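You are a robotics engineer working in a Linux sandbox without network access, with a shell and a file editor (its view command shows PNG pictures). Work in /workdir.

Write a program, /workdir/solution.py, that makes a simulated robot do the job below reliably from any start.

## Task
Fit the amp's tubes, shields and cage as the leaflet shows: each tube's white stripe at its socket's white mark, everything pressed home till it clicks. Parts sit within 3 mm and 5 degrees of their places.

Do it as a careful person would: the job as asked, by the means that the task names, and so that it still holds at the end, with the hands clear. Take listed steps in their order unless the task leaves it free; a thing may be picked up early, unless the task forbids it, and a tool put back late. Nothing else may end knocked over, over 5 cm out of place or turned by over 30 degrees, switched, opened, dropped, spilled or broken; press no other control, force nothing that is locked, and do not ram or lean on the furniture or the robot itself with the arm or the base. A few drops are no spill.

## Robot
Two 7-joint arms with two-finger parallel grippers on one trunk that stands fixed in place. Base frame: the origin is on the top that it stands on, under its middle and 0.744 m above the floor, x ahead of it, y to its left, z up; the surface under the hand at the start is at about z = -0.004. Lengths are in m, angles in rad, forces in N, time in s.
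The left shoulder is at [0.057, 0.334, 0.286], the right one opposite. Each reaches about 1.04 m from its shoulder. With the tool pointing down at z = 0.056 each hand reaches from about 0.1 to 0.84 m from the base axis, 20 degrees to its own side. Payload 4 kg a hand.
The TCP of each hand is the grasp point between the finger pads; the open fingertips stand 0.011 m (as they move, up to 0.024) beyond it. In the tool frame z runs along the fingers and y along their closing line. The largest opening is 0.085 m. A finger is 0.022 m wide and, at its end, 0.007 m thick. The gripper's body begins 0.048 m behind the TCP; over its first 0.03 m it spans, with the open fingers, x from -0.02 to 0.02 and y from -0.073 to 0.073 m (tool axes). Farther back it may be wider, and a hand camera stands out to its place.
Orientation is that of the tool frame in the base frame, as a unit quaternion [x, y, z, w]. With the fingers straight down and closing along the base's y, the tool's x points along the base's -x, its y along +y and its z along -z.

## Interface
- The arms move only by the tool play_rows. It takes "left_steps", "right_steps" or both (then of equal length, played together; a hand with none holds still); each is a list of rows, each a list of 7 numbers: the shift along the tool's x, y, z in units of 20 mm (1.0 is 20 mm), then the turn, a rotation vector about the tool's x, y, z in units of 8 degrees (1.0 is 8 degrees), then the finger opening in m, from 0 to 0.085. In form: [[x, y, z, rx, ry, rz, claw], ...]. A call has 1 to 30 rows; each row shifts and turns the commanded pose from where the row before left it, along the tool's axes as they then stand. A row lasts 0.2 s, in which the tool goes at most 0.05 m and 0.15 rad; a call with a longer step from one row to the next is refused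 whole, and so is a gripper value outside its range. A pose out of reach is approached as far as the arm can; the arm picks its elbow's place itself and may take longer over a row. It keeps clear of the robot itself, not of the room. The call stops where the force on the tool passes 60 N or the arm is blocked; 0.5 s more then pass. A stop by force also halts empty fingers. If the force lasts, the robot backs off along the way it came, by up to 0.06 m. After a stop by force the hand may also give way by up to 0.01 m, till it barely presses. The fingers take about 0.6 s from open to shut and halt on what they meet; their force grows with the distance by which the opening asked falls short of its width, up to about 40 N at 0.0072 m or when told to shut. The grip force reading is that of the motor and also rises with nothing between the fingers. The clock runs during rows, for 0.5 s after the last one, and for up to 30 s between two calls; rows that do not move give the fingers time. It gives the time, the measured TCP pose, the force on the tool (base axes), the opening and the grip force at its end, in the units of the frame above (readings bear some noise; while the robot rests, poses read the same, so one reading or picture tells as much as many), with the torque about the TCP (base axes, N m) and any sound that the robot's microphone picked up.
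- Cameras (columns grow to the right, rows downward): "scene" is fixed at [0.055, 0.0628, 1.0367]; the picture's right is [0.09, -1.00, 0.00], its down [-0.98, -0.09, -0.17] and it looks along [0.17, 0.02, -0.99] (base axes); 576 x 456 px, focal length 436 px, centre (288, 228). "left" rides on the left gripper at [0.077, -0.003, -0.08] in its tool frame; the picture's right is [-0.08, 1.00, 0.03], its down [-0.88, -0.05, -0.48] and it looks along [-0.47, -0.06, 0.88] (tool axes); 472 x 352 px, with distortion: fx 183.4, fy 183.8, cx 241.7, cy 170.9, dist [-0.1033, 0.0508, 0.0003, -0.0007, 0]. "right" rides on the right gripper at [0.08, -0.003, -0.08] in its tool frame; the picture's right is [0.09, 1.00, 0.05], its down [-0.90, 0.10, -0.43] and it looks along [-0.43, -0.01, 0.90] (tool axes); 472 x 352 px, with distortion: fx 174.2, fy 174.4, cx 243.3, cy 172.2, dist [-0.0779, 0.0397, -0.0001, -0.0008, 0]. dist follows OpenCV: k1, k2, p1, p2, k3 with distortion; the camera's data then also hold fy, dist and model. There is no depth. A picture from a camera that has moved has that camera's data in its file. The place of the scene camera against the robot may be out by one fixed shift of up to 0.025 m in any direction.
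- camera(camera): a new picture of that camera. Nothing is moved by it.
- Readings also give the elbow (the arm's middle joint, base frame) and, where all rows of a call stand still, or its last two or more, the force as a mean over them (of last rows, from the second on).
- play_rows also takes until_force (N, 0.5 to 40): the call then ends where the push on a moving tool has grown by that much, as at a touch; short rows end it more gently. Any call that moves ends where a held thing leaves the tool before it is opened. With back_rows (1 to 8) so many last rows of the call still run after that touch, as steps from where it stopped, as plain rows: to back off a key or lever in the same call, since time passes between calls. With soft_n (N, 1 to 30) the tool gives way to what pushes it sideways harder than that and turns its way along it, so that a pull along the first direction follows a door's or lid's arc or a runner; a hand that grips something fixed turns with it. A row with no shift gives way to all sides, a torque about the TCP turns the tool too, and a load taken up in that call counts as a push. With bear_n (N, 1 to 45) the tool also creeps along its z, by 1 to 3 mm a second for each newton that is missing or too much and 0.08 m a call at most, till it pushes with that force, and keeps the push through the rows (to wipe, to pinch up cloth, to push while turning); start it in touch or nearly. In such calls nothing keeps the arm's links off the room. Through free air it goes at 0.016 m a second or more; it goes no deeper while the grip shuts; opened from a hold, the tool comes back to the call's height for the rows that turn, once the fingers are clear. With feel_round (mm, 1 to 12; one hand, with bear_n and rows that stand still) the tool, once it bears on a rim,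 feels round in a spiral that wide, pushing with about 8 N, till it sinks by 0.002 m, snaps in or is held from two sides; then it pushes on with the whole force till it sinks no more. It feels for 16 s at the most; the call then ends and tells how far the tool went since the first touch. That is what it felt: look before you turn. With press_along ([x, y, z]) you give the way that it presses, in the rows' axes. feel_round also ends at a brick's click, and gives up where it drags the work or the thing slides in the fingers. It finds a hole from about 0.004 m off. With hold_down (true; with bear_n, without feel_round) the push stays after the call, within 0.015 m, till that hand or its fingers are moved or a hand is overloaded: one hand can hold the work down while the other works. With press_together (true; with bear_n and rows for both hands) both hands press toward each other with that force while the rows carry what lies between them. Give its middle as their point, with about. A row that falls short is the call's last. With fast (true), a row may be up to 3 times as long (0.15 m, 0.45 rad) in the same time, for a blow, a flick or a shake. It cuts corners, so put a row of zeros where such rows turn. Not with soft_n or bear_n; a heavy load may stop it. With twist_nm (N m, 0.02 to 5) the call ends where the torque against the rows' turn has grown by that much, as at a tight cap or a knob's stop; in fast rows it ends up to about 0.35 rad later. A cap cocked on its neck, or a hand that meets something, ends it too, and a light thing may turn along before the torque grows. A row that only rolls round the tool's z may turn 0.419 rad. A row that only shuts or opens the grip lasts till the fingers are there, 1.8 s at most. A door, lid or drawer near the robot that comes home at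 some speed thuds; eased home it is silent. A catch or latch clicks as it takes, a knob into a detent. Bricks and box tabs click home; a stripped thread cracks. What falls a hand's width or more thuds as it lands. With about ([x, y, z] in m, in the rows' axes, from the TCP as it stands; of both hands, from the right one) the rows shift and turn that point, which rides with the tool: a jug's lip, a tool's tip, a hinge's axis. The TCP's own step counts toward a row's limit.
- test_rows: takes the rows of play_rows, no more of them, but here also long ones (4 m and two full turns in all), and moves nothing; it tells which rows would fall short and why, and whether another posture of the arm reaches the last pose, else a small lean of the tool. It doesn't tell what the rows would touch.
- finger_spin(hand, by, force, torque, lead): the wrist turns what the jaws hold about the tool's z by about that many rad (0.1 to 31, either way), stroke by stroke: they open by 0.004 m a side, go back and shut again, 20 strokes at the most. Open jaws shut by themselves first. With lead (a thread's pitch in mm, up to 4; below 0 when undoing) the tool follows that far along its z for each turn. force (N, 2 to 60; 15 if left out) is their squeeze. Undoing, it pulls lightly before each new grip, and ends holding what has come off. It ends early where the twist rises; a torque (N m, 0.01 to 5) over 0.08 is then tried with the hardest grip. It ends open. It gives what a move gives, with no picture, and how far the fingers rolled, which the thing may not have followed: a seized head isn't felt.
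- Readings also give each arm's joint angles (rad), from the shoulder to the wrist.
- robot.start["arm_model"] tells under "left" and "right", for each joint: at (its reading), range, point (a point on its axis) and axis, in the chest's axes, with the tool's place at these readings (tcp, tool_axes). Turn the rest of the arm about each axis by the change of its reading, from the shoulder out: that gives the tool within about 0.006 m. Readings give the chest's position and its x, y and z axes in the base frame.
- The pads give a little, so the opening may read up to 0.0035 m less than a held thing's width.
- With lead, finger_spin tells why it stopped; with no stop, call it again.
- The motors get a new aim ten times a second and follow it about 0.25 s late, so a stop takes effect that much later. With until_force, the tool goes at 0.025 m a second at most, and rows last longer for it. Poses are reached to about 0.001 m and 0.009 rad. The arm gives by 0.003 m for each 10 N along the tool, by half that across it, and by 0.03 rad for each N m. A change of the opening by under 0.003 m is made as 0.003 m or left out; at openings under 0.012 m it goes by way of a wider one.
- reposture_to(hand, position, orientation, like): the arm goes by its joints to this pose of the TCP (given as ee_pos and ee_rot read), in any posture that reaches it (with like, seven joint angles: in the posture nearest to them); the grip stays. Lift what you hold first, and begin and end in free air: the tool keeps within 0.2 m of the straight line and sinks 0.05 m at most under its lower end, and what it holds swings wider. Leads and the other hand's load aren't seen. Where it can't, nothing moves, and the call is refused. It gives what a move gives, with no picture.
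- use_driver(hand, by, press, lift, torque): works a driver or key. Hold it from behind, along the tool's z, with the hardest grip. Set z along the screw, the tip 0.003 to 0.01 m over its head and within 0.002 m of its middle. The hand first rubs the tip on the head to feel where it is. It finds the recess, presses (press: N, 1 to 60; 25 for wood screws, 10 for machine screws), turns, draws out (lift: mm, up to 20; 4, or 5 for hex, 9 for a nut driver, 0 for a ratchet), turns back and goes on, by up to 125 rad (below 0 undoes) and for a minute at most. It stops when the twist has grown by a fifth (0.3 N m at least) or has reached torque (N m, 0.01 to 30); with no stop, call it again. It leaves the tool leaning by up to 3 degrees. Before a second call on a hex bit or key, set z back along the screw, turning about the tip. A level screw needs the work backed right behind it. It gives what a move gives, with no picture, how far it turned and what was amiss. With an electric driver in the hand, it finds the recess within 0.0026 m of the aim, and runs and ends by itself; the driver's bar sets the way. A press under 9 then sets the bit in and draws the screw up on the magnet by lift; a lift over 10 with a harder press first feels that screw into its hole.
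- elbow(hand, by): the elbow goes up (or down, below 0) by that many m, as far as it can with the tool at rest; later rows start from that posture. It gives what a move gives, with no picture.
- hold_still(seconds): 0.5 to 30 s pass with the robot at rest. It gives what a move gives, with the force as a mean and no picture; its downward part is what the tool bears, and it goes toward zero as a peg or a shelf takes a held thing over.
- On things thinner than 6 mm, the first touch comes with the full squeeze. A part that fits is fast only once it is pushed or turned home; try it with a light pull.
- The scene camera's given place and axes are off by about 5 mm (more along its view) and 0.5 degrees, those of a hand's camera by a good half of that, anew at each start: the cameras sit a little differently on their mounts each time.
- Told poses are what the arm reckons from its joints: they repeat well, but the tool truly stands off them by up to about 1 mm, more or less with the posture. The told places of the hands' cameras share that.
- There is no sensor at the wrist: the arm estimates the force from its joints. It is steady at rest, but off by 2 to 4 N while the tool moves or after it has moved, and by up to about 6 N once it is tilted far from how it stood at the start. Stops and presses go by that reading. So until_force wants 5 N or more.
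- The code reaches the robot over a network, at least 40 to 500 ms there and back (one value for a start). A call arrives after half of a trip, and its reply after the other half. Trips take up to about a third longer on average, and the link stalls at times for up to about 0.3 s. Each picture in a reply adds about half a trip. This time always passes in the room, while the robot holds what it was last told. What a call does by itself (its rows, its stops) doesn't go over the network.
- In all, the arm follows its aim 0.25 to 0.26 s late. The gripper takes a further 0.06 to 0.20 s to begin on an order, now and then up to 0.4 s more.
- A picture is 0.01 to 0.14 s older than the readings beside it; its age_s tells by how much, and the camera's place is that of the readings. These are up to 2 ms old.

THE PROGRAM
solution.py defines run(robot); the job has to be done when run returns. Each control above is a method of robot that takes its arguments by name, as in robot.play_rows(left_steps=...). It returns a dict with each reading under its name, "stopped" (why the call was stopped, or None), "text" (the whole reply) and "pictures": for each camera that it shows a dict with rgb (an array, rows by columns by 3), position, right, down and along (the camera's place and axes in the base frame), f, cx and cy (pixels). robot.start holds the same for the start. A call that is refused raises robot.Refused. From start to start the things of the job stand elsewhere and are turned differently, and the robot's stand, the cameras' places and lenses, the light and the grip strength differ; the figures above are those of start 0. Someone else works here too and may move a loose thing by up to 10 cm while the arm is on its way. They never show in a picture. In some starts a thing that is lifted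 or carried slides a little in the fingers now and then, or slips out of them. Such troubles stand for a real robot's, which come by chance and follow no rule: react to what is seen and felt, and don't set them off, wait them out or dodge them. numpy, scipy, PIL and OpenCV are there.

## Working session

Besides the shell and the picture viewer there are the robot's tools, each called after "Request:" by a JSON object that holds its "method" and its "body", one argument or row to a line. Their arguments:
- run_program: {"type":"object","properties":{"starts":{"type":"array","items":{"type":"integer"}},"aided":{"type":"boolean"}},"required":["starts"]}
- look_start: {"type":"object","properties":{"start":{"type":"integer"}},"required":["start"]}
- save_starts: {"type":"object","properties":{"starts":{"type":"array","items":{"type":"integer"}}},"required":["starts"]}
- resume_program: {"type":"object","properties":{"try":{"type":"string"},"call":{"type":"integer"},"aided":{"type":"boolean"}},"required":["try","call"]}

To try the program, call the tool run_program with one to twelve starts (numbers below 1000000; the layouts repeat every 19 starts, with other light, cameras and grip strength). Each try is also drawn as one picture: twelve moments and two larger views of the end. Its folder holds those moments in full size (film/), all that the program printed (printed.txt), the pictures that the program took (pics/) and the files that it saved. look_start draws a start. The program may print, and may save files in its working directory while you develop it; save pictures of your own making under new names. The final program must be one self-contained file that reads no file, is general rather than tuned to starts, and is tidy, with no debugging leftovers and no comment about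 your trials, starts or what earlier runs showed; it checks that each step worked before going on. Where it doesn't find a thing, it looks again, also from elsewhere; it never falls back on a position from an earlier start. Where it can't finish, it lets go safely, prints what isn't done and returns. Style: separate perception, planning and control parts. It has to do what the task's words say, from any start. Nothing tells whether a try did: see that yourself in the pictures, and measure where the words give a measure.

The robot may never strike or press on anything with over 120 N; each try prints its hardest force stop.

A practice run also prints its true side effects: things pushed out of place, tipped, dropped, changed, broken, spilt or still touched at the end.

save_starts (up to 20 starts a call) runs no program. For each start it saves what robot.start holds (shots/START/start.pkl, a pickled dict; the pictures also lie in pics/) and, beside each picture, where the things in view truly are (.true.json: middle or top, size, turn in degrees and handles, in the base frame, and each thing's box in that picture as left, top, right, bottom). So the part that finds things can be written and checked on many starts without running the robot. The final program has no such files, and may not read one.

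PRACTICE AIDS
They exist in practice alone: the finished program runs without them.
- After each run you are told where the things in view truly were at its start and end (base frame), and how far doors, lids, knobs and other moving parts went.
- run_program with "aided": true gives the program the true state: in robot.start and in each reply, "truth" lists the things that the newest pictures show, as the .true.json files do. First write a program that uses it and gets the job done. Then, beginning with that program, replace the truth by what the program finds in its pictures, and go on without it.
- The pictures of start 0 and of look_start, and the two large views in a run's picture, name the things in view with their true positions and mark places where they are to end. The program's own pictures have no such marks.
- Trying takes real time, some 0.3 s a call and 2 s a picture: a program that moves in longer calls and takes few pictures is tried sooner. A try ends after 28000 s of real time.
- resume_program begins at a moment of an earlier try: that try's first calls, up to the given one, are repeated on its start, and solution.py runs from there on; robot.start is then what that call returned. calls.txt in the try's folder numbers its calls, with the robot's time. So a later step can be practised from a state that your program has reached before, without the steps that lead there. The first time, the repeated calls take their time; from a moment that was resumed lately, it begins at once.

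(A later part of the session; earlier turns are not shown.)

```bash
cd /workdir && cat src/e_parts.py src/f_bench.py
```

```text
# ======================================================================================
# Perception: the parts
# ======================================================================================

def ramp(value, zero, one):
    return np.clip((value - zero) / (one - zero), 0, 1)


def hues(tone, floor=0.02):
    """Red over green and green over blue, as logarithms."""
    logs = np.log(tone + floor)
    return logs[..., 0] - logs[..., 1], logs[..., 1] - logs[..., 2]


def greyness(tone):
    return ramp(np.hypot(*hues(tone, 0.4)), 0.28, 0.14)


def colour_match(kind, tone):
    """From 0 to 1: how well colours suit a tube's base, a shield or the cage."""
    level, (red, yellow) = tone.mean(-1), hues(tone)
    if kind is PREAMP:
        return (ramp(red, 0.15, 0.32) * ramp(red, 0.95, 0.7) * ramp(yellow, 0, 0.15)
                * ramp(level, 2.0, 1.5) * ramp(level, 0.25, 0.45))
    if kind is RECTIFIER:
        return ramp(red, 0.55, 0.8) * ramp(tone[..., 0], 0.3, 0.5)
    if kind is SHIELD:
        return greyness(tone) * ramp(level, 0.25, 0.45)
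    return greyness(tone) * ramp(level, 0.65, 0.35)


def part_outline(part, eye):
    kind, scale = part.kind, part.scale
    if kind is CAGE:
        return box_outline(eye, *part.corners)
    if kind is SHIELD:
        return drum_outline(eye, 0, part.length, part.radius)
    from_above = unit(eye)[2] > 0.5
    return scale * np.vstack([
        drum_outline(eye / scale, 0.002, PINS - 0.002, 0.0037, rims=(False, False))[:2 * (unit(eye)[2] < 0.3)],
        drum_outline(eye / scale, PINS, BASE_TOP, kind.radius, lids=(True, False)),
        drum_outline(eye / scale, BASE_TOP + 0.003, kind.length - 0.012, kind.top_radius,
                     rims=(False, from_above), lids=(False, False))])


def fit_part(part, freedoms, views, solids=(), rounds=(1.0, 0.25)):
    frame, support = fit_outline(partial(part_outline, part), part.frame, freedoms, views, solids, rounds)
    return replace(part, frame=frame, score=support)


def near_side(part, view, radius, angles, heights):
    """Points on a cylinder round the part's axis, at angles from the side that faces the camera."""
    eye = carry(inverse(part.frame), view.eye)
    places = grid(np.arctan2(eye[1], eye[0]) + np.radians(angles), heights)
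    return part.point(radius * heading(places[:, 0]) + places[:, 1:] * EZ)


def likeness(part, views, solids=()):
    """From 0 to 1: how well the colours seen at the part's place suit it."""
    kind, body, dimness, lettering = part.kind, [[0.0]], [[1.0]], []
    is_lying = abs(part.axis[2]) < 0.5
    for view in views:
        if kind is CAGE:
            points = part.point(grid([0], np.linspace(-0.05, 0.05, 7), np.linspace(0.005, 0.1, 7)))
        elif abs(unit(view.eye - part.middle) @ part.axis) > 0.94:
            continue
        elif kind is SHIELD:
            points = near_side(part, view, kind.radius, (-62, 62), np.linspace(0.01, 0.067, 6))
            around = view.colours(near_side(part, view, 0.034, (-90, 90), np.linspace(-0.02, 0.1, 8)), solids)
            if len(around):
                dimness.append(ramp(view.colours(points, solids).mean(-1) / np.median(around), 1.6, 1.15) ** 2)
        else:
            points = near_side(part, view, kind.radius, (-45, -20, 20, 45), (0.0155, 0.027, 0.03))
            inner = near_side(part, view, 0.004, (-50, 0, 50), np.linspace(0.045, kind.length - 0.008, 5))
            tone = view.colours(inner, solids)
            dimness.append(greyness(tone) * ramp(tone.mean(-1), 1.15, 0.8) ** is_lying)
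            label = view.colours(near_side(part, view, kind.radius, range(-50, 51, 10), (0.02, 0.022)), solids)
            plain = view.colours(points, solids)
            if is_lying and len(label) > 8 and len(plain) > 4:
                lettering.append(np.percentile(label[:, 2], 70) / np.median(plain[:, 2]))
        body.append(colour_match(kind, view.colours(points, solids)))
    labelled = ramp(np.median(lettering), 0.9, 1.5) if lettering else 1.0
    return float(np.concatenate(body).mean() * np.concatenate(dimness).mean() * labelled)


def top_evidence(part, views, solids=()):
    """Above zero if a shield's or the cage's top is where its frame has it, below if at its foot.

    A shield's lid has a dark hole in its middle. The cage's plain cross bar lies nearer to its top.
    """
    def lid_contrast(trial, view, eye):
        ring, hole = (trial.point(circle(EZ * SHIELD.length, radius).reshape(-1, 3)) for radius in (0.0115, 0.002))
        if unit(eye - EZ * trial.length)[2] > 0.3 and view.sees(ring, solids).all():
            return np.log(np.percentile(view.colours(ring).mean(-1), 15) / np.median(view.colours(hole))) - 0.1

    def bar_plainness(trial, view, eye):
        bar = trial.point(grid([np.sign(eye[0]) * CAGE.radius], np.linspace(-0.05, 0.05, 100),
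                               CAGE_BAR + np.linspace(-0.0012, 0.0012, 5)))
        if abs(unit(eye - EZ * trial.length / 2)[0]) > 0.45 and view.sees(bar, solids).all():
            along = np.log(view.colours(bar).reshape(100, -1).mean(1))
            return np.log(0.04 / (np.std(along - ndimage.gaussian_filter1d(along, 5)) + 0.005))

    def evidence(trial):
        cue = lid_contrast if part.kind is SHIELD else bar_plainness
        found = [cue(trial, view, carry(inverse(trial.frame), view.eye)) for view in views]
        return np.mean([value for value in found if value is not None] or [0.0])

    DEBUG["ends"] = evidence(part), evidence(part.flipped())  # DEV
    return evidence(part) - evidence(part.flipped())


def resting(kind, amp, place, axes):
    """A part with the given axes that rests on the bench with its anchor over a place."""
    part = Part(kind, amp.scale, pose(axes=axes))
    height = np.abs(axes[2]) @ np.diff(part.corners, axis=0)[0] / 2
    return part.moved(pose(np.append(place[:2], amp.bench + height) - part.point(EZ * kind.anchor)))


def lying_poses(kind, amp, place):
    sides = (EZ,) if kind is not CAGE else (EZ, None)
    return [resting(kind, amp, place, axes_from(axis, np.cross(axis, EZ) if side is None else side))
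            for axis in heading(angles_to(360 if kind.is_tube else 180, 20)) for side in sides]


def standing_poses(kind, amp, place):
    return [resting(kind, amp, place, turn(EZ * angle))
            for angle in angles_to(180 if kind is CAGE else 1, 20)]


def nearest_views(views, point, solids, count):
    seeing = [view for view in views if view.sees(point[None], solids)[0]]
    return sorted(seeing, key=lambda view: np.linalg.norm(view.eye - point) / view.focal[0])[:count]


def best_fit(guesses, views, solids, way):
    """The guess that fits edges and colours best, once each has settled on the bench."""
    def settle(part, share):
        spins = part.kind is CAGE or abs(part.axis[2]) < 0.5
        freedoms = on_bench(part.point(EZ * part.kind.anchor), way, 0.2)
        part = fit_part(part, freedoms[:2 + spins], views, solids, (share,))
        return replace(part, score=part.score * np.sqrt(likeness(part, views, solids)))

    if guesses[0].kind.is_tube and max(likeness(part, views, solids) for part in guesses[::3]) < 0.05:
        return guesses[0]
    return settle(max((settle(part, 1.0) for part in guesses), key=lambda part: part.score), 0.4)


def refine(part, views, solids):
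    """A loose part fitted to close views with all its freedoms, and turned the right way round."""
    guesses, anchor = [part], part.point(EZ * part.kind.anchor)
    if part.kind.is_tube and part.axis[2] < 0.9:
        guesses = [part.moved(expm(pivot(anchor, EZ * angle))) for angle in angles_to(360, 20)]
    part = best_fit(guesses, views, solids, 0.006)
    tilts = [pivot(anchor, 0.05 * part.frame[:3, i]) for i in range(3 if part.kind is CAGE else 2)]
    part = fit_part(part, [slide(0.002 * way) for way in (EX, EY, EZ)] + tilts * int(abs(part.axis[2]) < 0.9), views, solids)
    part.score *= np.sqrt(likeness(part, views, solids))
    return part if part.kind.is_tube or top_evidence(part, views, solids) > 0 else part.flipped()
# ======================================================================================
# Perception: what lies on the bench
# ======================================================================================

FOUND = 0.2


class Map:
    """A plan of part of the bench at one height, each spot taken from the views most above it."""

    STEP = 0.002

    def __init__(self, views, centre, reach, solids):
        self.sheet = sheet_at(pose(centre), reach, self.STEP)
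        total, weight = np.zeros(self.sheet.shape, np.float32), np.zeros(self.sheet.shape[:2], np.float32)
        for view in views:
            steep = unit(view.eye - self.sheet)[..., 2]
            near = steep > 0.7
            tone, seen = view.plan_view(self.sheet[near], solids)
            share = seen * steep[near] ** 12 / (view.eye[2] - centre[2]) ** 4
            total[near] += tone * share[:, None]
            weight[near] += share
        self.seen = weight > 0
        self.tone = np.where(self.seen[..., None], total / np.maximum(weight, 1e-9)[..., None], np.float32(1))

    def outside(self, solids, margin):
        free = self.seen.copy()
        for solid in solids:
            free[free] = solid.distance(self.sheet[free]) > margin
        return free

    @staticmethod
    def vivid(tone):
        logs = np.log(tone + 0.15)
        return logs + 1.5 * (logs - logs.mean(-1, keepdims=True))

    def matches(self, patches, scale, angles, free, count):
        """The places and headings at which the plan correlates best with a sketch made of patches."""
        logs = self.vivid(self.tone) * free[..., None]
        powers = np.dstack([free, logs.mean(-1), (logs ** 2).mean(-1)]).astype(np.float32)
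        local = sheet_at(pose(), scale * np.hypot(max(np.abs(patches[0][:2])), patches[0][2]) + 0.002, self.STEP)
        scores = []
        for angle in angles:
            along, across, _ = np.moveaxis(local @ turn(EZ * angle) / scale, -1, 0)
            sketch, window = np.full(local.shape, patches[0][3]), None
            for start, end, half, tone in patches:
                inside = np.minimum(np.minimum(along - start, end - along), half - np.abs(across))
                cover = ramp(inside, -self.STEP, self.STEP)
                window = np.float32(cover / cover.sum()) if window is None else window
                sketch += cover[..., None] * (tone - sketch)
            sketch = self.vivid(sketch)
            sketch -= (sketch.mean(-1) * window).sum()
            share, mean, square = np.moveaxis(correlate(powers, window), -1, 0)
            mean /= np.maximum(share, 0.1)
            product = sum(correlate(logs[..., i], sketch[..., i] * window) for i in range(3)) / 3
            product -= mean * correlate(powers[..., 0], sketch.mean(-1) * window)
            variance = np.maximum(square - share * mean ** 2, 0) + 0.01
            scores.append(product / np.sqrt(variance * ((sketch ** 2).mean(-1) * window).sum()) * (share > 0.55))
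        turned = np.argmax(scores, axis=0)
        cells = peaks(np.max(scores, axis=0), 5, 0.25)[:count]
        DEBUG["ncc"] = np.max(scores, axis=0)[tuple(cells.T)]  # DEV
        return [(self.sheet[tuple(cell)], angles[turned[tuple(cell)]]) for cell in cells]


def sketch_of(kind):
    """How a lying part looks from above: patches (from, to, half width, tone) about its anchor."""
    top, side = kind.length, max(kind.radius, kind.half_width)
    if kind.is_tube:
        base = np.array(kind.base_tone)
        patches = [(-0.005, top + 0.008, side + 0.007, 0.8), (0, PINS, 0.003, base), (PINS, BASE_TOP, side, base),
                   (*LABEL, side - 0.003, base + 0.1), (PINS, BASE_TOP, 0.005, base + 0.55),
                   (BASE_TOP, top, kind.top_radius, 0.58), (BASE_TOP, 0.041, 0.005, 0.85)]
    elif kind is SHIELD:
        patches = [(-0.012, top + 0.012, side + 0.008, 0.85), (0, top, side, 1.0), (0, top, 0.009, 2.0)]
    else:
        patches = [(-0.03, top + 0.03, side + 0.03, 0.85), (-0.005, top + 0.005, side + 0.005, 0.4)]
    return [(start - kind.anchor, end - kind.anchor, half, tone) for start, end, half, tone in patches]


SHIELD_TOP_SKETCH = [(-0.026, 0.026, 0.026, 0.9), (-0.015, 0.015, 0.015, 1.6), (-0.006, 0.006, 0.006, 0.4)]
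HOLDER_SKETCH = [(-0.135, 0.135, 0.045, 0.85), (-0.12, 0.12, 0.03, 0.4), (-0.119, 0.119, 0.0245, (1.35, 1.0, 0.7))]
HOLDER_SKETCH += [(x - 0.009, x + 0.009, 0.009, 0.4) for x, _, _ in HOLDER_HOLES]


def find_clutter(plan, bench_height, known):
    """Boxes round whatever stands out from the bench top and is none of the known solids."""
    free = plan.outside(known, 0.003)
    logs = np.log(plan.tone + 0.15)
    filled = np.where(free[..., None], logs, blur(logs * free[..., None], 12) / (blur(free, 12)[..., None] + 1e-6))
    ground = cv2.medianBlur(np.uint8(np.clip(filled * 80 + 140, 0, 255)), 45) / 80 - 1.75
    odd = filled - ground
    level = odd.mean(-1)
    glint = cv2.dilate(np.uint8((blur(level, 1) - blur(level, 3) > 0.17) & plan.outside(known, 0.008)), disc(5))
    mask = np.uint8(((np.ptp(odd, axis=-1) > 0.2) | (level > 0.3) | (glint > 0)) & free)
    mask = ndimage.binary_fill_holes(cv2.morphologyEx(mask, cv2.MORPH_CLOSE, disc(2))) & free
    labels, count = ndimage.label(cv2.morphologyEx(np.uint8(mask), cv2.MORPH_OPEN, disc(3)))
    solids = []
    for label in range(1, count + 1):
        centre, size, angle = cv2.minAreaRect(np.float32(plan.sheet[labels == label][:, :2]))
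        is_small = max(size) < 0.036
        half = np.full(2, 0.013) if is_small else np.array(size) / 2 + 0.001
        solids.append(block(pose((*centre, bench_height)) @ spin(np.radians(angle)),
                            (*-half, 0), (*half, 0.017 if is_small else 0.032), is_small))
    return solids


def find_leaflet(views, amp):
    """The leaflet that leans behind the amp, as a solid."""
    def outline(_):
        corners = PAGE_WIDTH / 2 * np.outer([1, -1, -1, 1, 1], EY) + PAGE_HEIGHT * np.outer([0, 0, 1, 1, 0], EZ)
        return np.vstack([straight(a, b, 0.025) for a, b in zip(corners, corners[1:])])

    def fit(frame, rounds):
        foot = frame[:3, 3]
        grow = 0.06 * (pose(-foot) - np.diag([0, 0, 0, 1]))
        return fit_outline(outline, frame, on_bench(foot, 0.022, 0.09) + [grow], views, amp.solids()[:2], rounds)

    views = nearest_views(views, amp.point([0.2, 0, 0.12]), (), 6)
    guesses = [amp.frame @ pose((0.12 * amp.scale + x, y, 0)) @ spin(angle) @ pose(axes=turn(EY * PAGE_LEAN))
               for x, y, angle in grid((0.025, 0.065), np.arange(-0.16, 0.17, 0.04), (-0.16, 0, 0.16))]
    fits = sorted((fit(guess, (1.0,)) for guess in guesses), key=lambda f: -f[1])
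    frame, support = max((fit(frame, (0.6, 0.3, 0.1)) for frame, _ in fits[:4]), key=lambda f: f[1])
    size = np.linalg.norm(frame[:3, 0])
    DEBUG["leaflet"] = support  # DEV
    if support < 0.3:
        return None
    return block(pose(frame[:3, 3], frame[:3, :3] / size), (-0.002, -size * PAGE_WIDTH / 2 - 0.002, 0),
                 (0.16, size * PAGE_WIDTH / 2 + 0.002, size * PAGE_HEIGHT + 0.005))


def find_holder(plan, views, amp, solids):
    """The pose of the wooden tube holder, or None."""
    fits = [fit_holder(pose((*place[:2], amp.bench)) @ spin(angle), nearest_views(views, place, solids, 6), amp, solids, 0.02)
            for place, angle in plan.matches(HOLDER_SKETCH, amp.scale, angles_to(180, 6), plan.seen, 6)]
    frame, support = max(fits, key=lambda fit: fit[1], default=(None, 0))
    DEBUG["holder"] = DEBUG["ncc"][0], support  # DEV
    return frame if support > 0.3 else None


def fit_holder(frame, views, amp, solids, way):
    return fit_outline(lambda eye: box_outline(eye, *amp.scale * HOLDER), frame,
                       on_bench(frame[:3, 3], way, 5 * way), views, solids, (1.0, 0.4, 0.15))


@dataclass
class Bench:
    """All that is known to stand and lie about."""
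    amp: Amp
    leaflet: Solid
    holder: np.ndarray = None
    loose: list = field(default_factory=list)
    seated: list = field(default_factory=list)
    clutter: list = field(default_factory=list)

    def screens(self, without=None):
        """The solids that hide things from the cameras."""
        parts = [part.solid() for part in self.loose + self.seated if part is not without]
        return self.amp.solids()[:2] + [self.leaflet] + trunk_solids() + self.holder_solids()[:1] + parts

    def holder_solids(self):
        return [] if self.holder is None else [block(self.holder, *self.amp.scale * box) for box in (HOLDER, HOLDER_PAD)]

    def solids(self, without=None):
        parts = [part.solid() for part in self.loose + self.seated if part is not without]
        return self.amp.solids() + [self.leaflet] + trunk_solids() + self.holder_solids() + parts + self.clutter

    def has_room(self, part, slack):
        """Whether the part's axis keeps off the known solids."""
        axis = carry(part.frame, np.outer(np.linspace(0.25, 0.75, 4), EZ * part.length))
        return min(solid.distance(axis).min() for solid in self.screens()) > part.radius - slack

    def guesses(self, kind, plan, high_plan):
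        """Groups of poses worth trying wherever the plans hint at a part, and how far off they may be."""
        amp, free = self.amp, plan.outside(self.screens() + self.holder_solids(), 0.002)
        angles = angles_to(360 if kind.is_tube else 180, 15)
        for place, angle in plan.matches(sketch_of(kind), amp.scale, angles, free, 3 if kind is CAGE else 12):
            poses = lying_poses(kind, amp, place)
            if kind is CAGE:
                yield poses + standing_poses(kind, amp, place), 0.022
            elif kind is SHIELD:
                yield [part for part in poses if abs(part.axis @ heading(angle)) > 0.9], 0.009
            else:
                yield [part for part in poses if self.has_room(part, 0.009)], 0.004
        if kind is SHIELD:
            for place, _ in high_plan.matches(SHIELD_TOP_SKETCH, amp.scale, [0.0], high_plan.seen, 10):
                yield standing_poses(kind, amp, place), 0.006

    def fits(self, groups, views):
        screens = self.screens()
        for poses, way in groups:
            seeing = poses and nearest_views(views, poses[0].point(EZ * poses[0].kind.anchor), screens, 5)
            if len(seeing) > 1:
                yield best_fit(poses, seeing, screens, way)

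    def admit(self, fits, wanted):
        for part in sorted(fits, key=lambda part: -part.score):
            DEBUG["found"].append(part)  # DEV
            if part.score > FOUND and part.kind in wanted and (part.kind.is_tube and part.axis[2] > 0.9 or self.has_room(part, 0.008)) \
                    and all(known.solid().distance(part.middle) > 0.005 for known in self.loose):
                wanted.remove(part.kind)
                self.loose.append(part)

    def plan(self, views, height):
        return Map(views, (0.33, 0, self.amp.bench + height * self.amp.scale), (0.39, 0.54), self.screens())

    def locate_holder(self, views):
        self.holder = None
        self.holder = find_holder(self.plan(views, 0.02), views, self.amp, self.screens())

    def survey(self, views, wanted):
        """Finds the wanted parts and whatever else lies about."""
        wanted, self.loose, self.clutter = list(wanted), [], []
        DEBUG["found"] = []  # DEV
        if self.holder is not None:
            self.admit(self.fits([([Part(kind, self.amp.scale, self.holder @ pose(self.amp.scale * np.array(hole)))], 0.004)
                                  for hole in HOLDER_HOLES for kind in set(wanted) if kind.is_tube], views), wanted)
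        plan, high_plan = self.plan(views, 0.016), self.plan(views, SHIELD.length)
        for kind in (CAGE, RECTIFIER, PREAMP, POWER, SHIELD):
            if kind in wanted:
                self.admit(self.fits(self.guesses(kind, plan, high_plan), views), wanted)
        DEBUG["plan"] = plan  # DEV
        self.clutter = find_clutter(self.plan(views, 0.015), self.amp.bench, self.solids())

    def refit_near(self, part, views):
        """Fits the holder and the loose parts next to a part anew, from its close views."""
        if self.holder is not None and self.holder_solids()[0].distance(part.middle) < 0.07:
            screens = self.amp.solids() + [loose.solid() for loose in self.loose]
            frame, support = fit_holder(self.holder, views, self.amp, screens, 0.006)
            self.holder = frame if support > 0.3 else self.holder
        for near in self.loose:
            if near is not part and near.solid().distance(part.middle) < 0.07:
                found = best_fit([near], views, self.screens(near), 0.005)
                near.frame = found.frame if found.score > FOUND else near.frame
```

```bash
cd /workdir && cat src/g_held.py src/m_arm.py src/n_world.py
```

```text
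# ======================================================================================
# Perception: parts in a hand, and the tubes' stripes
# ======================================================================================

def fit_held(part, hand, views, way=0.008):
    """A held part, given and returned in the tool frame. It may have slid and turned between the pads."""
    pads = EZ * 0.012
    freedoms = [slide(EX * way), slide(EZ * way), pivot(pads, EY * 20 * way), slide(EY * 0.0015), pivot(pads, EX * 0.04)]
    if part.kind is CAGE or abs(part.axis[2]) < 0.9:
        freedoms.append(pivot(pads, EZ * 0.04))
    return fit_part(part, freedoms, [view.seen_from(hand) for view in views], (), (1.0, 0.4, 0.15))


def stripe_angle(part, views, solids=()):
    """The angle about the tube's axis from its x to the white stripe; None if it isn't seen.

    A highlight on the base looks like the stripe but moves with the viewpoint, so each spot counts
    with the lesser of what its two best views show.
    """
    angles = angles_to(360, 1)
    places = grid(angles, (0.0145, 0.016, 0.026, 0.0275, 0.029, 0.0305))
    points = part.point((part.kind.radius + 0.0006) * heading(places[:, 0]) + places[:, 1:] * EZ).reshape(360, -1, 3)
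    facing, ridges = [], []
    for view in views:
        white = np.median(sample(view.tone, view.project(points)).min(-1), axis=1)
        white = np.log(ndimage.uniform_filter1d(white, 7, mode="wrap") + 0.1)
        ridges.append(ndimage.uniform_filter1d(white, 9, mode="wrap") - np.maximum(np.roll(white, 17), np.roll(white, -17)))
        toward = unit(carry(inverse(part.frame), view.eye) * [1, 1, 0])
        facing.append(np.where(view.sees(points, solids).all(1), heading(angles) @ toward, 0))
    order = np.argsort(facing, axis=0)[-2:]
    weights, best = (np.take_along_axis(np.array(values), order, 0) for values in (facing, ridges))
    evidence = np.where(weights.min(0) > 0.35, best.min(0), 0)
    peak = int(evidence.argmax())
    DEBUG["stripe"] = evidence[peak], np.roll(evidence, -peak)[20:-20].max()  # DEV
    if evidence[peak] < 0.15:
        return None
    near = np.arange(peak - 12, peak + 13)
    masses = [np.maximum(ridges[k][near % 360] - 0.4 * ridges[k][near % 360].max(), 0) for k in order[:, peak]]
    DEBUG["stripes"] = [np.average(near, weights=mass) for mass in masses], weights[:, peak]  # DEV
    return np.radians(np.average([np.average(near, weights=mass) for mass in masses], weights=weights[:, peak] ** 4))
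# ======================================================================================
# Planning: the arms
# ======================================================================================

def split_zyz(matrices):
    """Both ways to write each rotation as turns about z, y and z."""
    m = matrices
    first = np.stack([np.arctan2(m[:, 1, 2], m[:, 0, 2]), np.arccos(np.clip(m[:, 2, 2], -1, 1)),
                      np.arctan2(m[:, 2, 1], -m[:, 2, 0])], -1)
    return first, wrap(first * [1, -1, 1] + [np.pi, 0, np.pi])


class Arm:
    """Kinematics of one arm in the base frame. Postures are rows of seven joint angles."""

    def __init__(self, model, chest):
        self.at = np.array(model["at"])
        self.low, self.high = np.array(model["range"]).T
        self.points = carry(chest, model["point"])
        self.axes = unit(np.array(model["axis"]) @ chest[:3, :3].T)
        tool_axes = Rotation.from_matrix(np.array(model["tool_axes"]).T).as_matrix()
        self.tool = chest @ pose(model["tcp"], tool_axes)
        self.skew = np.array([np.cross(np.eye(3), axis) for axis in self.axes])
        points, axes, tool = (x[0] for x in self.forward(np.zeros(7)))
        self.signs = np.sign(axes[np.arange(7), [2, 1, 2, 1, 2, 1, 2]])
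        self.shoulder = np.append(points[0, :2], points[1, 2])
        self.upper, self.fore = points[3, 2] - points[1, 2], points[5, 2] - points[3, 2]
        self.hand = tool[2, 3] - points[5, 2]
        self.upright = tool[:3, :3]

    def forward(self, postures):
        """Joint points, joint axes and tool poses."""
        change = np.atleast_2d(postures) - self.at
        count = len(change)
        sines, versines = np.sin(change)[..., None, None], 1 - np.cos(change)[..., None, None]
        rotation, shift = np.tile(np.eye(3), (count, 1, 1)), np.zeros((count, 3))
        points, axes = np.empty((2, count, 7, 3))
        for i, skew in enumerate(self.skew):
            points[:, i] = rotation @ self.points[i] + shift
            axes[:, i] = rotation @ self.axes[i]
            rotation = rotation @ (np.eye(3) + sines[:, i] * skew + versines[:, i] * (skew @ skew))
            shift = points[:, i] - rotation @ self.points[i]
        tools = np.tile(np.eye(4), (count, 1, 1))
        tools[:, :3, :3] = rotation @ self.tool[:3, :3]
        tools[:, :3, 3] = rotation @ self.tool[:3, 3] + shift
        return points, axes, tools

    def slack(self, postures):
        """Distance to the nearest joint limit."""
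        return np.minimum(postures - self.low, self.high - postures).min(-1)

    def settle(self, postures, targets, rounds=4):
        """Least change of the postures that puts the tool at the targets, and whether it does."""
        postures = np.array(np.atleast_2d(postures), float)
        for _ in range(rounds):
            points, axes, tools = self.forward(postures)
            error = np.hstack([targets[..., :3, 3] - tools[:, :3, 3],
                               0.3 * rotvec(targets[..., :3, :3] @ tools[:, :3, :3].transpose(0, 2, 1))])
            jacobian = np.concatenate([np.cross(axes, tools[:, None, :3, 3] - points), 0.3 * axes], -1)
            normal = jacobian.transpose(0, 2, 1) @ jacobian + 1e-5 * np.eye(6)
            postures += np.clip((jacobian @ np.linalg.solve(normal, error[..., None]))[..., 0], -0.4, 0.4)
        return postures, np.linalg.norm(error, axis=1) < 0.002

    def bend(self, target):
        """The elbow's angle for a tool pose."""
        span = np.linalg.norm(target[:3, 3] - self.hand * target[:3, 2] - self.shoulder)
        return np.arccos(np.clip((span ** 2 - self.upper ** 2 - self.fore ** 2) / (2 * self.upper * self.fore), -1, 1))

    def has_room_for(self, target):
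        return 0.45 < self.bend(target) < self.high[3] - 0.05

    def postures(self, target, slack=0.08):
        """Postures that reach a tool pose, with the elbow at places all round its circle."""
        line = target[:3, 3] - self.hand * target[:3, 2] - self.shoulder
        span, bend = np.linalg.norm(line), self.bend(target)
        if not self.has_room_for(target):
            return np.empty((0, 7))
        along = (self.upper ** 2 - self.fore ** 2 + span ** 2) / (2 * span)
        outward = heading(np.radians(np.arange(-126, 127, 14))) @ axes_from(line, EZ).T
        upper = unit(along * unit(line) + np.sqrt(self.upper ** 2 - along ** 2) * outward)
        hinge = unit(np.cross(upper, line))
        shoulder = np.stack([np.cross(hinge, upper), hinge, upper], -1)
        wrist = (shoulder @ turn(EY * bend)).transpose(0, 2, 1) @ target[:3, :3] @ self.upright.T
        elbow = np.full((len(upper), 1), bend)
        found = np.vstack([np.hstack([a, elbow, b]) for a in split_zyz(shoulder) for b in split_zyz(wrist)])
        found *= self.signs
        found = found[self.slack(found) > slack - 0.05]
        if not len(found):
            return found
        found, reached = self.settle(found, target, 3)
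        return found[reached & (self.slack(found) > slack)]
# ======================================================================================
# Planning: room to move
# ======================================================================================

def trunk_solids():
    """The mast between the robot's arms, and the plates that they stand on."""
    return [block(pose(), (-0.06, -0.056, -0.02), (0.052, 0.056, 0.1), True),
            *(block(pose((0.057, y, 0)), (-0.05, -0.05, -0.02), (0.05, 0.05, 0.017)) for y in (-0.334, 0.334)),
            block(pose(), (-0.12, -0.032, 0.09), (0.078, 0.032, 0.135)),
            block(pose((-0.005, 0, 0.12), turn(EY * -0.245)), (-0.028, -0.028, 0), (0.028, 0.028, 0.9), True)]


def unknown_room():
    """What to keep clear of before anything has been seen."""
    return trunk_solids() + [block(pose(), (-1, -2, -1), (2, 2, 0.15)), block(pose(), (0.45, -2, -1), (2, 2, 0.29)),
                             block(pose(), (0.64, -2, -1), (2, 2, 2))]


def room(bench, headroom):
    """The bench top with headroom over it, the wall behind the leaflet, and the unseen sides."""
    page = bench.leaflet
    foot = pose(carry(page.frame, page.half * [-1, 0, -1]), axes_from(EZ, page.frame[:3, 0]))
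    return [block(pose(), (-1, -2, -1), (2, 2, bench.amp.bench + headroom)), block(foot, (0.21, -2, -1), (2, 2, 2)),
            block(pose(), (0.4, 0.53, -1), (2, 2, 0.29)), block(pose(), (-1, 0.56, -1), (2, 2, 0.08)),
            block(pose(), (-1, -2, -1), (2, -0.58, 0.15))]


def fingertip(width):
    """How far the fingertips stand beyond the TCP at an opening."""
    return np.sqrt(0.0575 ** 2 - (width / 2 - 0.0057) ** 2) - 0.033


def hand_balls(width, camera):
    """Balls (x, y, z, radius) in the tool frame that fill out a hand with its camera."""
    tip, half = fingertip(width), width / 2
    swing = 0.695 - np.arcsin((half - 0.0057) / 0.0575)
    crank = np.array([0.0306 + 0.0317 * np.cos(swing - 0.12), -0.0835 + 0.0317 * np.sin(swing - 0.12)])
    side = [(x, half + 0.0037, tip - back, 0.0042) for x in (-0.0075, 0, 0.0075) for back in (0.0035, 0.011)]
    side += [(x, half + 0.005, tip - 0.02, 0.0055) for x in (-0.006, 0.006)]
    side += [(x, half + 0.008, tip - 0.031, 0.008) for x in (-0.005, 0.005)]
    side += [(0, half + 0.017, tip - 0.043, 0.011)]
    for y, z in np.linspace([half + 0.0075, tip - 0.0445], [0.0132, -0.0775], 4)[:3]:
        side += [(x, y, z, 0.0075) for x in (-0.013, 0.013)]
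    for y, z in np.linspace([half + 0.0255, tip - 0.051], crank, 3):
        side += [(x, y, z, 0.01) for x in (-0.006, 0.006)]
    side += [(x, 0.021, -0.086, 0.023) for x in (-0.009, 0.009)]
    side += [(0.052, 0.028, -0.158, 0.024), (-0.04, 0.008, -0.1, 0.022)]
    side = np.array(side)
    middle = [(0, 0, -0.115, 0.043), (0, 0, -0.155, 0.046), (0.052, 0, -0.158, 0.024),
              (*(camera + [0.006, 0, -0.014]), 0.026)]
    return np.vstack([side, side * [1, -1, 1, 1], middle])


def place_balls(frames, balls):
    """The balls as they stand at each of the poses."""
    frames = frames.reshape(-1, 4, 4)
    centres = balls[:, :3] @ frames[:, :3, :3].transpose(0, 2, 1) + frames[:, None, :3, 3]
    return np.concatenate([centres, np.broadcast_to(balls[:, 3:], centres.shape[:2] + (1,))], -1)


def link_balls(points):
    """Balls along the upper arm, the forearm and the wrist, from the joints' points."""
    balls = []
    for start, end, shares, radius in ((1, 3, np.linspace(0, 1, 8), 0.062),
                                       (3, 5, np.linspace(0.17, 1, 6), 0.054),
                                       (5, 6, (0.33, 0.66), 0.046)):
        for share in shares:
            centre = points[:, start] + share * (points[:, end] - points[:, start])
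            balls.append(np.column_stack([centre, np.full(len(centre), radius)]))
    return np.stack(balls, 1)


def gap_to_solids(balls, solids, horizon=0.06):
    """For each set of balls its least distance to the solids, up to the horizon."""
    gaps = np.full(len(balls), horizon)
    low, high = balls[..., :3].min(0), balls[..., :3].max(0)
    spread = np.linalg.norm(high - low, axis=1) / 2 + balls[0, :, 3]
    for solid in solids:
        near = solid.distance((low + high) / 2) - spread < horizon
        if near.any():
            gaps = np.minimum(gaps, (solid.distance(balls[:, near, :3]) - balls[:, near, 3]).min(1))
    return gaps


def gap_to_balls(balls, others):
    """For each set of balls its least distance to other balls."""
    squares = ((balls[..., :3] ** 2).sum(-1)[..., None] + (others[..., :3] ** 2).sum(-1)[..., None, :]
               - 2 * balls[..., :3] @ np.swapaxes(others[..., :3], -1, -2))
    return (np.sqrt(np.maximum(squares, 0)) - balls[..., 3:] - others[..., None, :, 3]).min((1, 2))


@dataclass
class Stance:
    """How an arm stands: its posture, its opening and the balls of its load in the tool frame."""
    arm: Arm
    camera: np.ndarray
    posture: np.ndarray
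    width: float
    load: np.ndarray = field(default_factory=lambda: np.empty((0, 4)))

    def hand(self):
        return np.vstack([hand_balls(self.width, self.camera[:3, 3]), self.load])

    def balls(self):
        points, _, tools = self.arm.forward(self.posture)
        return np.vstack([link_balls(points)[0], place_balls(tools, self.hand())[0]])

    def column(self):
        return block(pose(self.arm.shoulder), (-0.052, -0.052, -0.4), (0.052, 0.052, 0), True)


class Mover:
    """Plans for one arm among the solids, while the other arm stands still."""

    MARGIN = 0.015
    WEIGHTS = np.array([1.0, 1.2, 0.8, 1.0, 0.6, 0.6, 0.25])

    def __init__(self, stance, partner, solids, partner_balls=None):
        self.stance, self.arm, self.solids = stance, stance.arm, solids
        self.columns = [stance.column(), partner.column()]
        self.hand = stance.hand()
        self.others = partner.balls() if partner_balls is None else partner_balls
        self.random = np.random.default_rng(0)

    def arm_gaps(self, postures):
        """Clearance of the links, and of the hand from its own arm."""
        points, _, tools = self.arm.forward(postures)
        links, hand = link_balls(points), place_balls(tools, self.hand)
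        gaps = [gap_to_solids(links[:, 1:], self.solids), gap_to_solids(links[:, 8:], self.columns),
                gap_to_solids(hand, self.columns), gap_to_balls(hand, links[:, :7])]
        if len(self.others):
            gaps.append(gap_to_balls(links, self.others))
        return np.min(gaps, axis=0)

    def hand_gaps(self, tools):
        hand = place_balls(tools, self.hand)
        gaps = gap_to_solids(hand, self.solids + self.columns)
        return np.minimum(gaps, gap_to_balls(hand, self.others)) if len(self.others) else gaps

    def gaps(self, postures):
        return np.minimum(self.arm_gaps(postures), self.hand_gaps(self.arm.forward(postures)[2]))

    def effort(self, postures):
        """Joint travel from the present posture, with a surcharge on awkward postures."""
        travel = np.linalg.norm((postures - self.stance.posture) * self.WEIGHTS, axis=1)
        twisted = np.maximum(np.abs(postures[:, [0, 2, 4]]) - [1.6, 2.0, 1.9], 0).sum(1)
        cramped = np.maximum(0.25 - self.arm.slack(postures), 0)
        return travel + 1.5 * twisted + 4 * cramped + 0.5 * np.maximum(np.abs(postures[:, 1]) - 1.1, 0)

    def options(self, tool, margin=MARGIN):
        """Clear postures for a tool pose and their efforts, the best first."""
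        postures = self.arm.postures(tool)
        if not len(postures):
            return postures, np.empty(0)
        gaps = self.arm_gaps(postures)
        efforts = self.effort(postures) + 20 * np.maximum(0.045 - gaps, 0)
        order = [i for i in np.argsort(efforts) if gaps[i] > margin]
        return postures[order], efforts[order]

    def follow(self, posture, tools, margin=0.008):
        """The posture after straight moves through the tool poses; None if the arm can't follow."""
        trail = []
        for tool in tools:
            for step in interpolate(self.arm.forward(posture)[2][0], tool, 0.03, 0.3):
                (posture,), (reached,) = self.arm.settle(posture, step, 3)
                if not reached or self.arm.slack(posture) < 0.05:
                    return None
                trail.append(posture)
        return posture if self.arm_gaps(np.array(trail)).min() > margin else None

    def _between(self, a, b):
        return np.linspace(a, b, int(np.abs((b - a) * self.WEIGHTS).sum() / 0.05) + 3)

    def route(self, goal):
        """Postures that lead to the goal by straight joint moves; None if none are found."""
        start = self.stance.posture
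        ends = np.array([start, goal])
        end_gaps = self.gaps(ends) - 0.001

        def is_clear(a, b):
            postures = self._between(a, b)
            away = np.linalg.norm((postures[:, None] - ends) * self.WEIGHTS, axis=-1)
            needed = np.minimum(0.022, (end_gaps + 0.03 * away).min(1))
            return all((self.gaps(postures[i::3]) > needed[i::3]).all() for i in range(3))

        path = [start, goal] if is_clear(start, goal) else self._search(start, goal, is_clear)
        if path is None:
            return None
        path = self._shorten(path, is_clear)
        return [posture for a, b in zip(path, path[1:]) for posture in self._legs(a, b)]

    def _search(self, start, goal, is_clear):
        """Grows a tree of clear moves from each end until the two meet."""
        trees = [[[start]], [[goal]]]
        for attempt in range(500):
            grown, facing = trees[attempt % 2], trees[1 - attempt % 2]
            branch = grown[self.random.integers(len(grown)) if attempt > 12 else 0]
            if attempt < 6 or attempt % 3 == 0:
                shift = self.random.normal(0, 0.01 * min(attempt, 7), 3) + EZ * (0.06 + 0.04 * (attempt // 2 % 3))
                tool = pose(shift) @ self.arm.forward(branch[-1])[2][0]
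                new = self.arm.settle(branch[-1], tool)[0][0]
            else:
                pull = self.random.uniform(0, 0.7, 7) * (facing[0][0] - branch[-1])
                new = branch[-1] + pull + self.random.normal(0, 0.25, 7)
            new = np.clip(new, self.arm.low + 0.1, self.arm.high - 0.1)
            if new[3] < 0.4 or min(abs(new[1]), abs(new[5])) < 0.15 or not is_clear(branch[-1], new):
                continue
            grown.append(branch + [new])
            for twig in sorted(facing, key=lambda b: np.linalg.norm((b[-1] - new) * self.WEIGHTS))[:3]:
                if is_clear(new, twig[-1]):
                    path = grown[-1] + twig[::-1]
                    return path[::-1] if attempt % 2 else path
        return None

    @staticmethod
    def _shorten(path, is_clear):
        kept = [0]
        while kept[-1] < len(path) - 1:
            here = kept[-1]
            kept.append(next(i for i in range(len(path) - 1, here, -1)
                             if i == here + 1 or is_clear(path[here], path[i])))
        return [path[i] for i in kept]

    def _legs(self, a, b):
        """Splits a joint move until the tool keeps near the straight line on each leg."""
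        trace = self.arm.forward(np.linspace(a, b, 13))[2][:, :3, 3]
        bulge = np.linalg.norm(trace - np.linspace(trace[0], trace[-1], 13), axis=1).max()
        if bulge < 0.12 and trace[:, 2].min() > min(trace[0, 2], trace[-1, 2]) - 0.03:
            return [b]
        return self._legs(a, (a + b) / 2) + self._legs((a + b) / 2, b)

    def viewpoints(self, target, offsets, rolls):
        """Tool poses and postures that put the camera at one of the offsets from the target.

        Earlier offsets are preferred. The target shows in the half that the fingers leave free.
        """
        sight = self.stance.camera @ pose(axes=turn(EX * 0.2))
        found = []
        for rank, offset in enumerate(offsets):
            eye = pose(target + offset, axes_from(-np.asarray(offset), EY))
            tools = np.array([eye @ spin(roll) @ inverse(sight) for roll in np.radians(rolls)])
            for tool in tools[self.hand_gaps(tools) > self.MARGIN]:
                postures, efforts = self.options(tool)
                if len(postures):
                    found.append((efforts[0] + 0.6 * rank, tool, postures[0]))
            if found and min(f[0] for f in found) < 0.6 * rank + 1.6:
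                break
        return [(tool, posture) for _, tool, posture in sorted(found, key=lambda f: f[0])]
```

```bash
cd /workdir && cat src/p_grasp.py src/r_body.py
```

```text
# ======================================================================================
# Planning: grasps, handovers and seats
# ======================================================================================

OPEN = 0.085
TOP_GRIP = 0.028
CAGE_WALL = 0.003


@dataclass
class Grasp:
    """A tool pose with the jaws' opening before they shut and the width that they should then hold."""
    tool: np.ndarray
    opening: float
    width: float
    cost: float = 0.0
    hand: str = None
    posture: np.ndarray = None

    @property
    def approach(self):
        return self.tool @ pose(EZ * -0.07)


def is_top_hold(part):
    """Whether a part, given in the tool frame, is held by its top."""
    return part.axis[2] < -0.85


def jaws_at(tips, forward, closing, width):
    """Both tool poses that put the middle between the fingertips at a point."""
    tool = pose(tips - forward * fingertip(width), axes_from(forward, np.cross(closing, forward)))
    return tool, tool @ spin(np.pi)


def top_grasps(part, rolls):
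    width = 2 * part.kind.top_radius * part.scale
    tips = carry(part.frame, EZ * (part.length - TOP_GRIP))
    for roll in [0.0] if part.kind is CAGE else rolls:
        for tool in jaws_at(tips, -part.axis, part.frame[:3, :3] @ heading(roll), width):
            for play, cost in ((0.022, 0), (0.01, 0.6)):
                yield Grasp(tool, width + play, width, cost)


def side_grasps(part):
    """Grasps across a round part that leave its top free for the other hand."""
    down = axes_from(part.axis, -EZ)[:, 0]
    highest = part.length - TOP_GRIP - 0.016
    for height, roll, pitch, depth in grid((0.017, 0.0225, 0.029, 0.046), (0, 12, -12, 24, -24, 36, -36),
                                           (-30, -15, 0, 15, 30, 45, 60), (0.01, 0.007, 0.0045)):
        if height * part.scale > highest:
            continue
        width = 2 * part.scale * (part.kind.radius if height < 0.04 else part.kind.top_radius)
        across = turn(part.axis * np.radians(roll)) @ down
        forward = np.cos(np.radians(pitch)) * across + np.sin(np.radians(pitch)) * part.axis
        cost = abs(roll) / 30 + abs(pitch - 5) / 40 + 20 * abs(height - 0.0225) + 250 * (0.01 - depth)
        for tool in jaws_at(part.point(EZ * height) + depth * forward, forward, np.cross(across, part.axis), width):
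            camera_in_way = 0.7 * (tool[:3, 0] @ part.axis > 0)
            for play, tight in ((0.018, 0), (0.009, 0.4), (0.004, 1.2)):
                yield Grasp(tool, width + play, width, cost + camera_in_way + tight)


def wall_grasps(cage):
    """Pinches of a wall at the cage's open end, the inner finger passing under the next wall's edge."""
    half = cage.corners[1]
    for up, side in ((EX, EY), (-EX, EY), (EY, EX), (-EY, EX)):
        for sign, pitch in grid((-1, 1), np.radians((35, 45, 60, 90))):
            forward, under = np.sin(pitch) * EZ - np.cos(pitch) * up, -np.cos(pitch) * EZ - np.sin(pitch) * up
            corner = up * (half - CAGE_WALL) + sign * side * (half - CAGE_WALL / 2)
            tips = corner + 0.0145 * under + 0.029 * cage.scale * forward
            for tool in jaws_at(tips, forward, side, CAGE_WALL):
                cost = abs(pitch - 0.8) + 0.3 * (tool[:3, 0] @ under < 0)
                yield Grasp(cage.frame @ tool, 0.022, CAGE_WALL, cost)


def clear_grasps(part, solids, camera):
    """The grasps of a part on the bench for which the hand has room, the best first."""
    if part.axis[2] > 0.9:
        grasps = top_grasps(part, angles_to(180, 15))
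    else:
        grasps = wall_grasps(part) if part.kind is CAGE else side_grasps(part)
    groups, clear = {}, []
    for grasp in grasps:
        if grasp.tool[2, 2] < -0.45:
            groups.setdefault(grasp.opening, []).append(grasp)
    for opening, group in groups.items():
        tools, balls = np.array([grasp.tool for grasp in group]), hand_balls(opening, camera[:3, 3])
        gaps = np.min([gap_to_solids(place_balls(tools @ pose(EZ * -back), balls), solids, 0.01)
                       for back in (-0.001, 0.015, 0.04, 0.07)], axis=0)
        clear += [replace(grasp, cost=grasp.cost + 500 * max(0.0035 - gap, 0))
                  for grasp, gap in zip(group, gaps) if gap > 0.0008]
    return sorted(clear, key=lambda grasp: grasp.cost)


def reachable(mover, tools, tries=3):
    """The best posture for the first tool pose from which the arm can follow the others, and its effort."""
    postures, efforts = mover.options(tools[0])
    for posture, effort in list(zip(postures, efforts))[:tries]:
        if len(tools) == 1 or mover.follow(posture, tools[1:]) is not None:
            return posture, effort
    return None, np.inf


def plan_pick(part, movers):
    """The best grasp of a part on the bench with one of the arms, or None."""
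    best, tried = None, set()
    for rank, (hand, mover) in enumerate(movers.items()):
        for grasp in clear_grasps(part, mover.solids + mover.columns, mover.stance.camera):
            bearing_key = (hand, *np.round(grasp.tool[:3, :3], 2).ravel())
            if best is not None and grasp.cost + rank > best.cost - 0.3:
                break
            if bearing_key not in tried:
                tried.add(bearing_key)
                posture, effort = reachable(mover, [grasp.approach, grasp.tool, pose(EZ * 0.07) @ grasp.tool])
                cost = grasp.cost + rank + 0.15 * effort
                if posture is not None and (best is None or cost < best.cost):
                    best = replace(grasp, cost=cost, hand=hand, posture=posture)
    return best


def part_balls(part):
    """Balls that cover a part."""
    if part.kind is CAGE:
        centres, radius = part.point(grid([0], np.linspace(-0.042, 0.042, 4), np.linspace(0.016, 0.09, 4))), 0.033
    else:
        centres, radius = part.point(grid([0], [0], np.linspace(0.01, part.kind.length - 0.01, 5))), part.radius + 0.002
    return np.column_stack([centres, np.full(len(centres), radius)])


def receiving_grasps(part, giver_tool):
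    """Top grasps of a held part; jaws that cross the giver's straighten it and come first."""
    closing = part.frame[:3, :3].T @ giver_tool[:3, 1]
    grasps = top_grasps(part, np.arctan2(closing[1], closing[0]) + np.array([np.pi / 2, 0]))
    return [replace(grasp, cost=abs(grasp.tool[:3, 1] @ giver_tool[:3, 1])) for grasp in grasps if not grasp.cost]


def plan_receipt(part, giver, taker, solids):
    """How the taker gets at the top of the part that the giver holds as it stands, or None."""
    giver_tool = giver.arm.forward(giver.posture)[2][0]
    mover = Mover(replace(taker, width=2 * part.radius + 0.022), replace(giver, load=np.empty((0, 4))), solids)
    found = []
    for grasp in receiving_grasps(part, giver_tool):
        if mover.hand_gaps(np.array([grasp.tool, grasp.approach])).min() > 0.002:
            posture, effort = reachable(mover, [grasp.approach, grasp.tool], 2)
            if posture is not None:
                found.append(replace(grasp, cost=grasp.cost + 0.3 * effort, posture=posture))
    return min(found, key=lambda grasp: grasp.cost, default=None)


def plan_handovers(held, giver, taker, solids, bench_height):
    """Tool poses and postures in which the giver can offer its part: low, and in front of the amp."""
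    side = np.sign(taker.arm.shoulder[1])
    mover, offers = Mover(giver, taker, solids), []
    for x, y, z, azimuth, elevation, roll in grid((0.21, 0.27, 0.33), (-0.16, -0.08, 0), (0.15, 0.21, 0.28),
                                                  (90, 65), (10, 40, 70), (0, 40, -40, 90, -90)):
        axis = bearing(side * np.radians(azimuth), np.radians(elevation))
        axes = axes_from(axis, -EZ) @ turn(EZ * np.radians(roll)) @ axes_from(held.axis, EZ).T
        tool = pose([x, side * y, bench_height + z] - axes @ held.middle, axes)
        offers.append((8 * x + 10 * z + abs(roll) / 60 + abs(elevation - 25) / 60, tool))
    gaps = mover.hand_gaps(np.array([tool for _, tool in offers]))
    for _, tool in sorted((offer for offer, gap in zip(offers, gaps) if gap > 0.03), key=lambda offer: offer[0]):
        part = held.moved(tool)
        reach = next(top_grasps(part, [0.0]))
        if not (giver.arm.has_room_for(tool @ pose(EZ * -0.06)) and taker.arm.has_room_for(reach.approach)):
            continue
        body = np.array([(0, 0, -back, 0.075) for back in (0.08, 0.16, 0.24)])
        if gap_to_solids(place_balls(reach.tool, body), solids)[0] < 0.01:
            continue
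        posture, _ = reachable(mover, [tool, tool @ pose(EZ * -0.06)], 2)
        if posture is not None and plan_receipt(part, replace(giver, posture=posture), taker, solids):
            yield tool, posture


def plan_showings(held, holder, watcher, solids, bench_height):
    """Poses in which the holder can turn its part a full turn, upright, before the watcher's camera.

    Yields the holder's tool pose and posture, the way to turn, and the watcher's tool pose and posture.
    """
    side, mover = np.sign(watcher.arm.shoulder[1]), Mover(holder, watcher, solids)
    way = -1.0 if holder.posture[6] > 0 else 1.0
    distance = 0.21 if held.kind is CAGE else 0.145
    offsets = [(distance + more) * bearing(side * np.radians(azimuth), np.radians(elevation))
               for more, elevation, azimuth in grid((0, 0.025), (12, 0, 25), (60, 80, 40, 100))]
    for z, x, y in grid((0.1, 0.15, 0.2), (0.21, 0.26), (-0.08, -0.14, 0)):
        foot = np.array([x, side * y, bench_height + z])
        tool = pose(foot + EZ * held.frame[2, 3], DOWN)
        turning = np.array([tool @ spin(angle) for angle in angles_to(360, 30)])
        postures, _ = mover.options(tool)
        if mover.hand_gaps(turning).min() < 0.02 or not len(postures):
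            continue
        posture = np.append(postures[0][:6], -2.6 * way)
        tool = tool @ spin(holder.arm.signs[6] * (posture[6] - postures[0][6]))
        wide = mover.hand[mover.hand[:, 3] > 0.009]
        sweep = np.vstack([replace(holder, posture=posture).balls(), place_balls(turning, wide).reshape(-1, 4)])
        for view in Mover(watcher, holder, solids, sweep).viewpoints(foot + EZ * 0.025, offsets, range(0, 360, 30))[:1]:
            yield tool, posture, way * holder.arm.signs[6], view


def plan_placing(held, frames, rise, mover):
    """The tool pose that puts a held part at one of the frames, and the posture for a rise above it."""
    found = []
    for frame in frames:
        tool = frame @ inverse(held.frame)
        above = pose(EZ * rise) @ tool
        if mover.hand_gaps(above[None])[0] > 0.003:
            posture, effort = reachable(mover, [above, pose(EZ * -0.012) @ tool])
            if posture is not None:
                found.append((effort, tool, posture))
    return min(found, key=lambda option: option[0])[1:] if found else None
# ======================================================================================
# Control: the robot
# ======================================================================================

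class Setback(Exception):
    """A step did not work; the caller may look again and repeat it."""


class Body:
    """The robot's readings and its basic moves."""

    def __init__(self, robot):
        self.robot, self.readings = robot, dict(robot.start)
        chest = pose(self.readings["chest position"], np.array(self.readings["chest axes"]).T)
        self.arms = {hand: Arm(self.readings["arm_model"][hand], chest) for hand in HANDS}
        self.cameras = {hand: inverse(self.tool(hand)) @ View(self.readings["pictures"][hand], hand).told
                        for hand in HANDS}
        self.mounts = {camera: np.zeros(6) for camera in HANDS + ("scene",)}
        self.aims = {hand: self.tool(hand) for hand in HANDS}
        self.openings = {hand: OPEN for hand in HANDS}
        self.loads = {hand: np.empty((0, 4)) for hand in HANDS}
        self.sounds = []

    def tool(self, hand):
        return pose(self.readings[hand + "_ee_pos"], Rotation.from_quat(self.readings[hand + "_ee_rot"]).as_matrix())

    def posture(self, hand):
        return np.array(self.readings[hand + "_joint angles"])

    def width(self, hand):
        return float(np.clip(self.readings[hand + "_width"], 0, OPEN))

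    def force(self, hand):
        return np.array(self.readings[hand + "_ft_force"])

    def stance(self, hand):
        return Stance(self.arms[hand], self.cameras[hand], self.posture(hand), self.width(hand), self.loads[hand])

    def mover(self, hand, solids):
        return Mover(self.stance(hand), self.stance(other(hand)), solids)

    def _take_in(self, reply):
        self.readings.update(reply)
        if reply.get("heard"):
            self.sounds.append(str(reply["heard"]))
        return reply["stopped"]

    def picture(self, camera):
        data = self.robot.camera(camera=camera)["pictures"][camera]
        view = View(data, camera, self.mounts[camera])
        view.tools = {hand: self.tool(hand) for hand in HANDS}
        view.blockers = np.vstack([replace(self.stance(hand), load=np.empty((0, 4))).balls() for hand in HANDS])
        return view

    def play(self, hand, aims, **options):
        """Leads the tool through the poses, one a row. Tells why it stopped early, if it did."""
        for first in range(0, len(aims), 30):
            rows, before = [], self.aims[hand]
            for aim in aims[first:first + 30]:
                step, before = inverse(before) @ aim, aim
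                rows.append([*(step[:3, 3] / 0.02).tolist(), *(np.degrees(rotvec(step[:3, :3])) / 8).tolist(),
                             float(self.openings[hand])])
            stopped = self._take_in(self.robot.play_rows(**{hand + "_steps": rows}, **options))
            self.aims[hand] = self.tool(hand) if stopped else before
            if stopped:
                return stopped
        return None

    def glide(self, hand, target, step=0.025, swing=0.12, **options):
        return self.play(hand, interpolate(self.aims[hand], target, step, swing), **options)

    def grip(self, hand, opening):
        self.openings[hand] = float(np.clip(opening, 0, OPEN))
        self.play(hand, [self.aims[hand]] * 2)
        return self.width(hand)

    def travel(self, hand, tool, posture, solids):
        """Goes by the joints to a tool pose along a clear route."""
        route = self.mover(hand, solids).route(posture)
        if route is None:
            raise Setback(f"no clear route for the {hand} arm")
        for like in route[:-1]:
            self._swing(hand, like)
        self._swing(hand, route[-1], tool)

    def _swing(self, hand, like, aim=None, halvings=3):
        """One straight move of the joints; in halves where the arm won't take it whole."""
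        aim = self.arms[hand].forward(like)[2][0] if aim is None else aim
        try:
            stopped = self._take_in(self.robot.reposture_to(
                hand=hand, position=aim[:3, 3].tolist(), like=like.tolist(),
                orientation=Rotation.from_matrix(aim[:3, :3]).as_quat().tolist()))
        except self.robot.Refused as refusal:
            print("REFUSED", refusal, self.posture(hand), like)  # DEV
            if not halvings:
                raise Setback(f"the {hand} arm refused a move: {refusal}") from None
            self._swing(hand, (self.posture(hand) + like) / 2, None, halvings - 1)
            self._swing(hand, like, aim, halvings - 1)
            return
        self.aims[hand] = self.tool(hand) if stopped else aim
        if stopped:
            raise Setback(f"the {hand} arm was stopped: {stopped}")
        if np.abs(self.posture(hand) - like).max() > 0.6:
            raise Setback(f"the {hand} arm took another posture than planned")

    def look(self, hand, target, offsets, solids, rolls=range(0, 360, 30)):
        """A picture of the target from one of the offsets; None if the arm gets to none."""
        for tool, posture in self.mover(hand, solids).viewpoints(np.asarray(target, float), offsets, rolls)[:3]:
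            try:
                self.travel(hand, tool, posture, solids)
            except Setback as setback:
                print(f"Looking from elsewhere: {setback}")
                continue
            return self.picture(hand)
        return None
```

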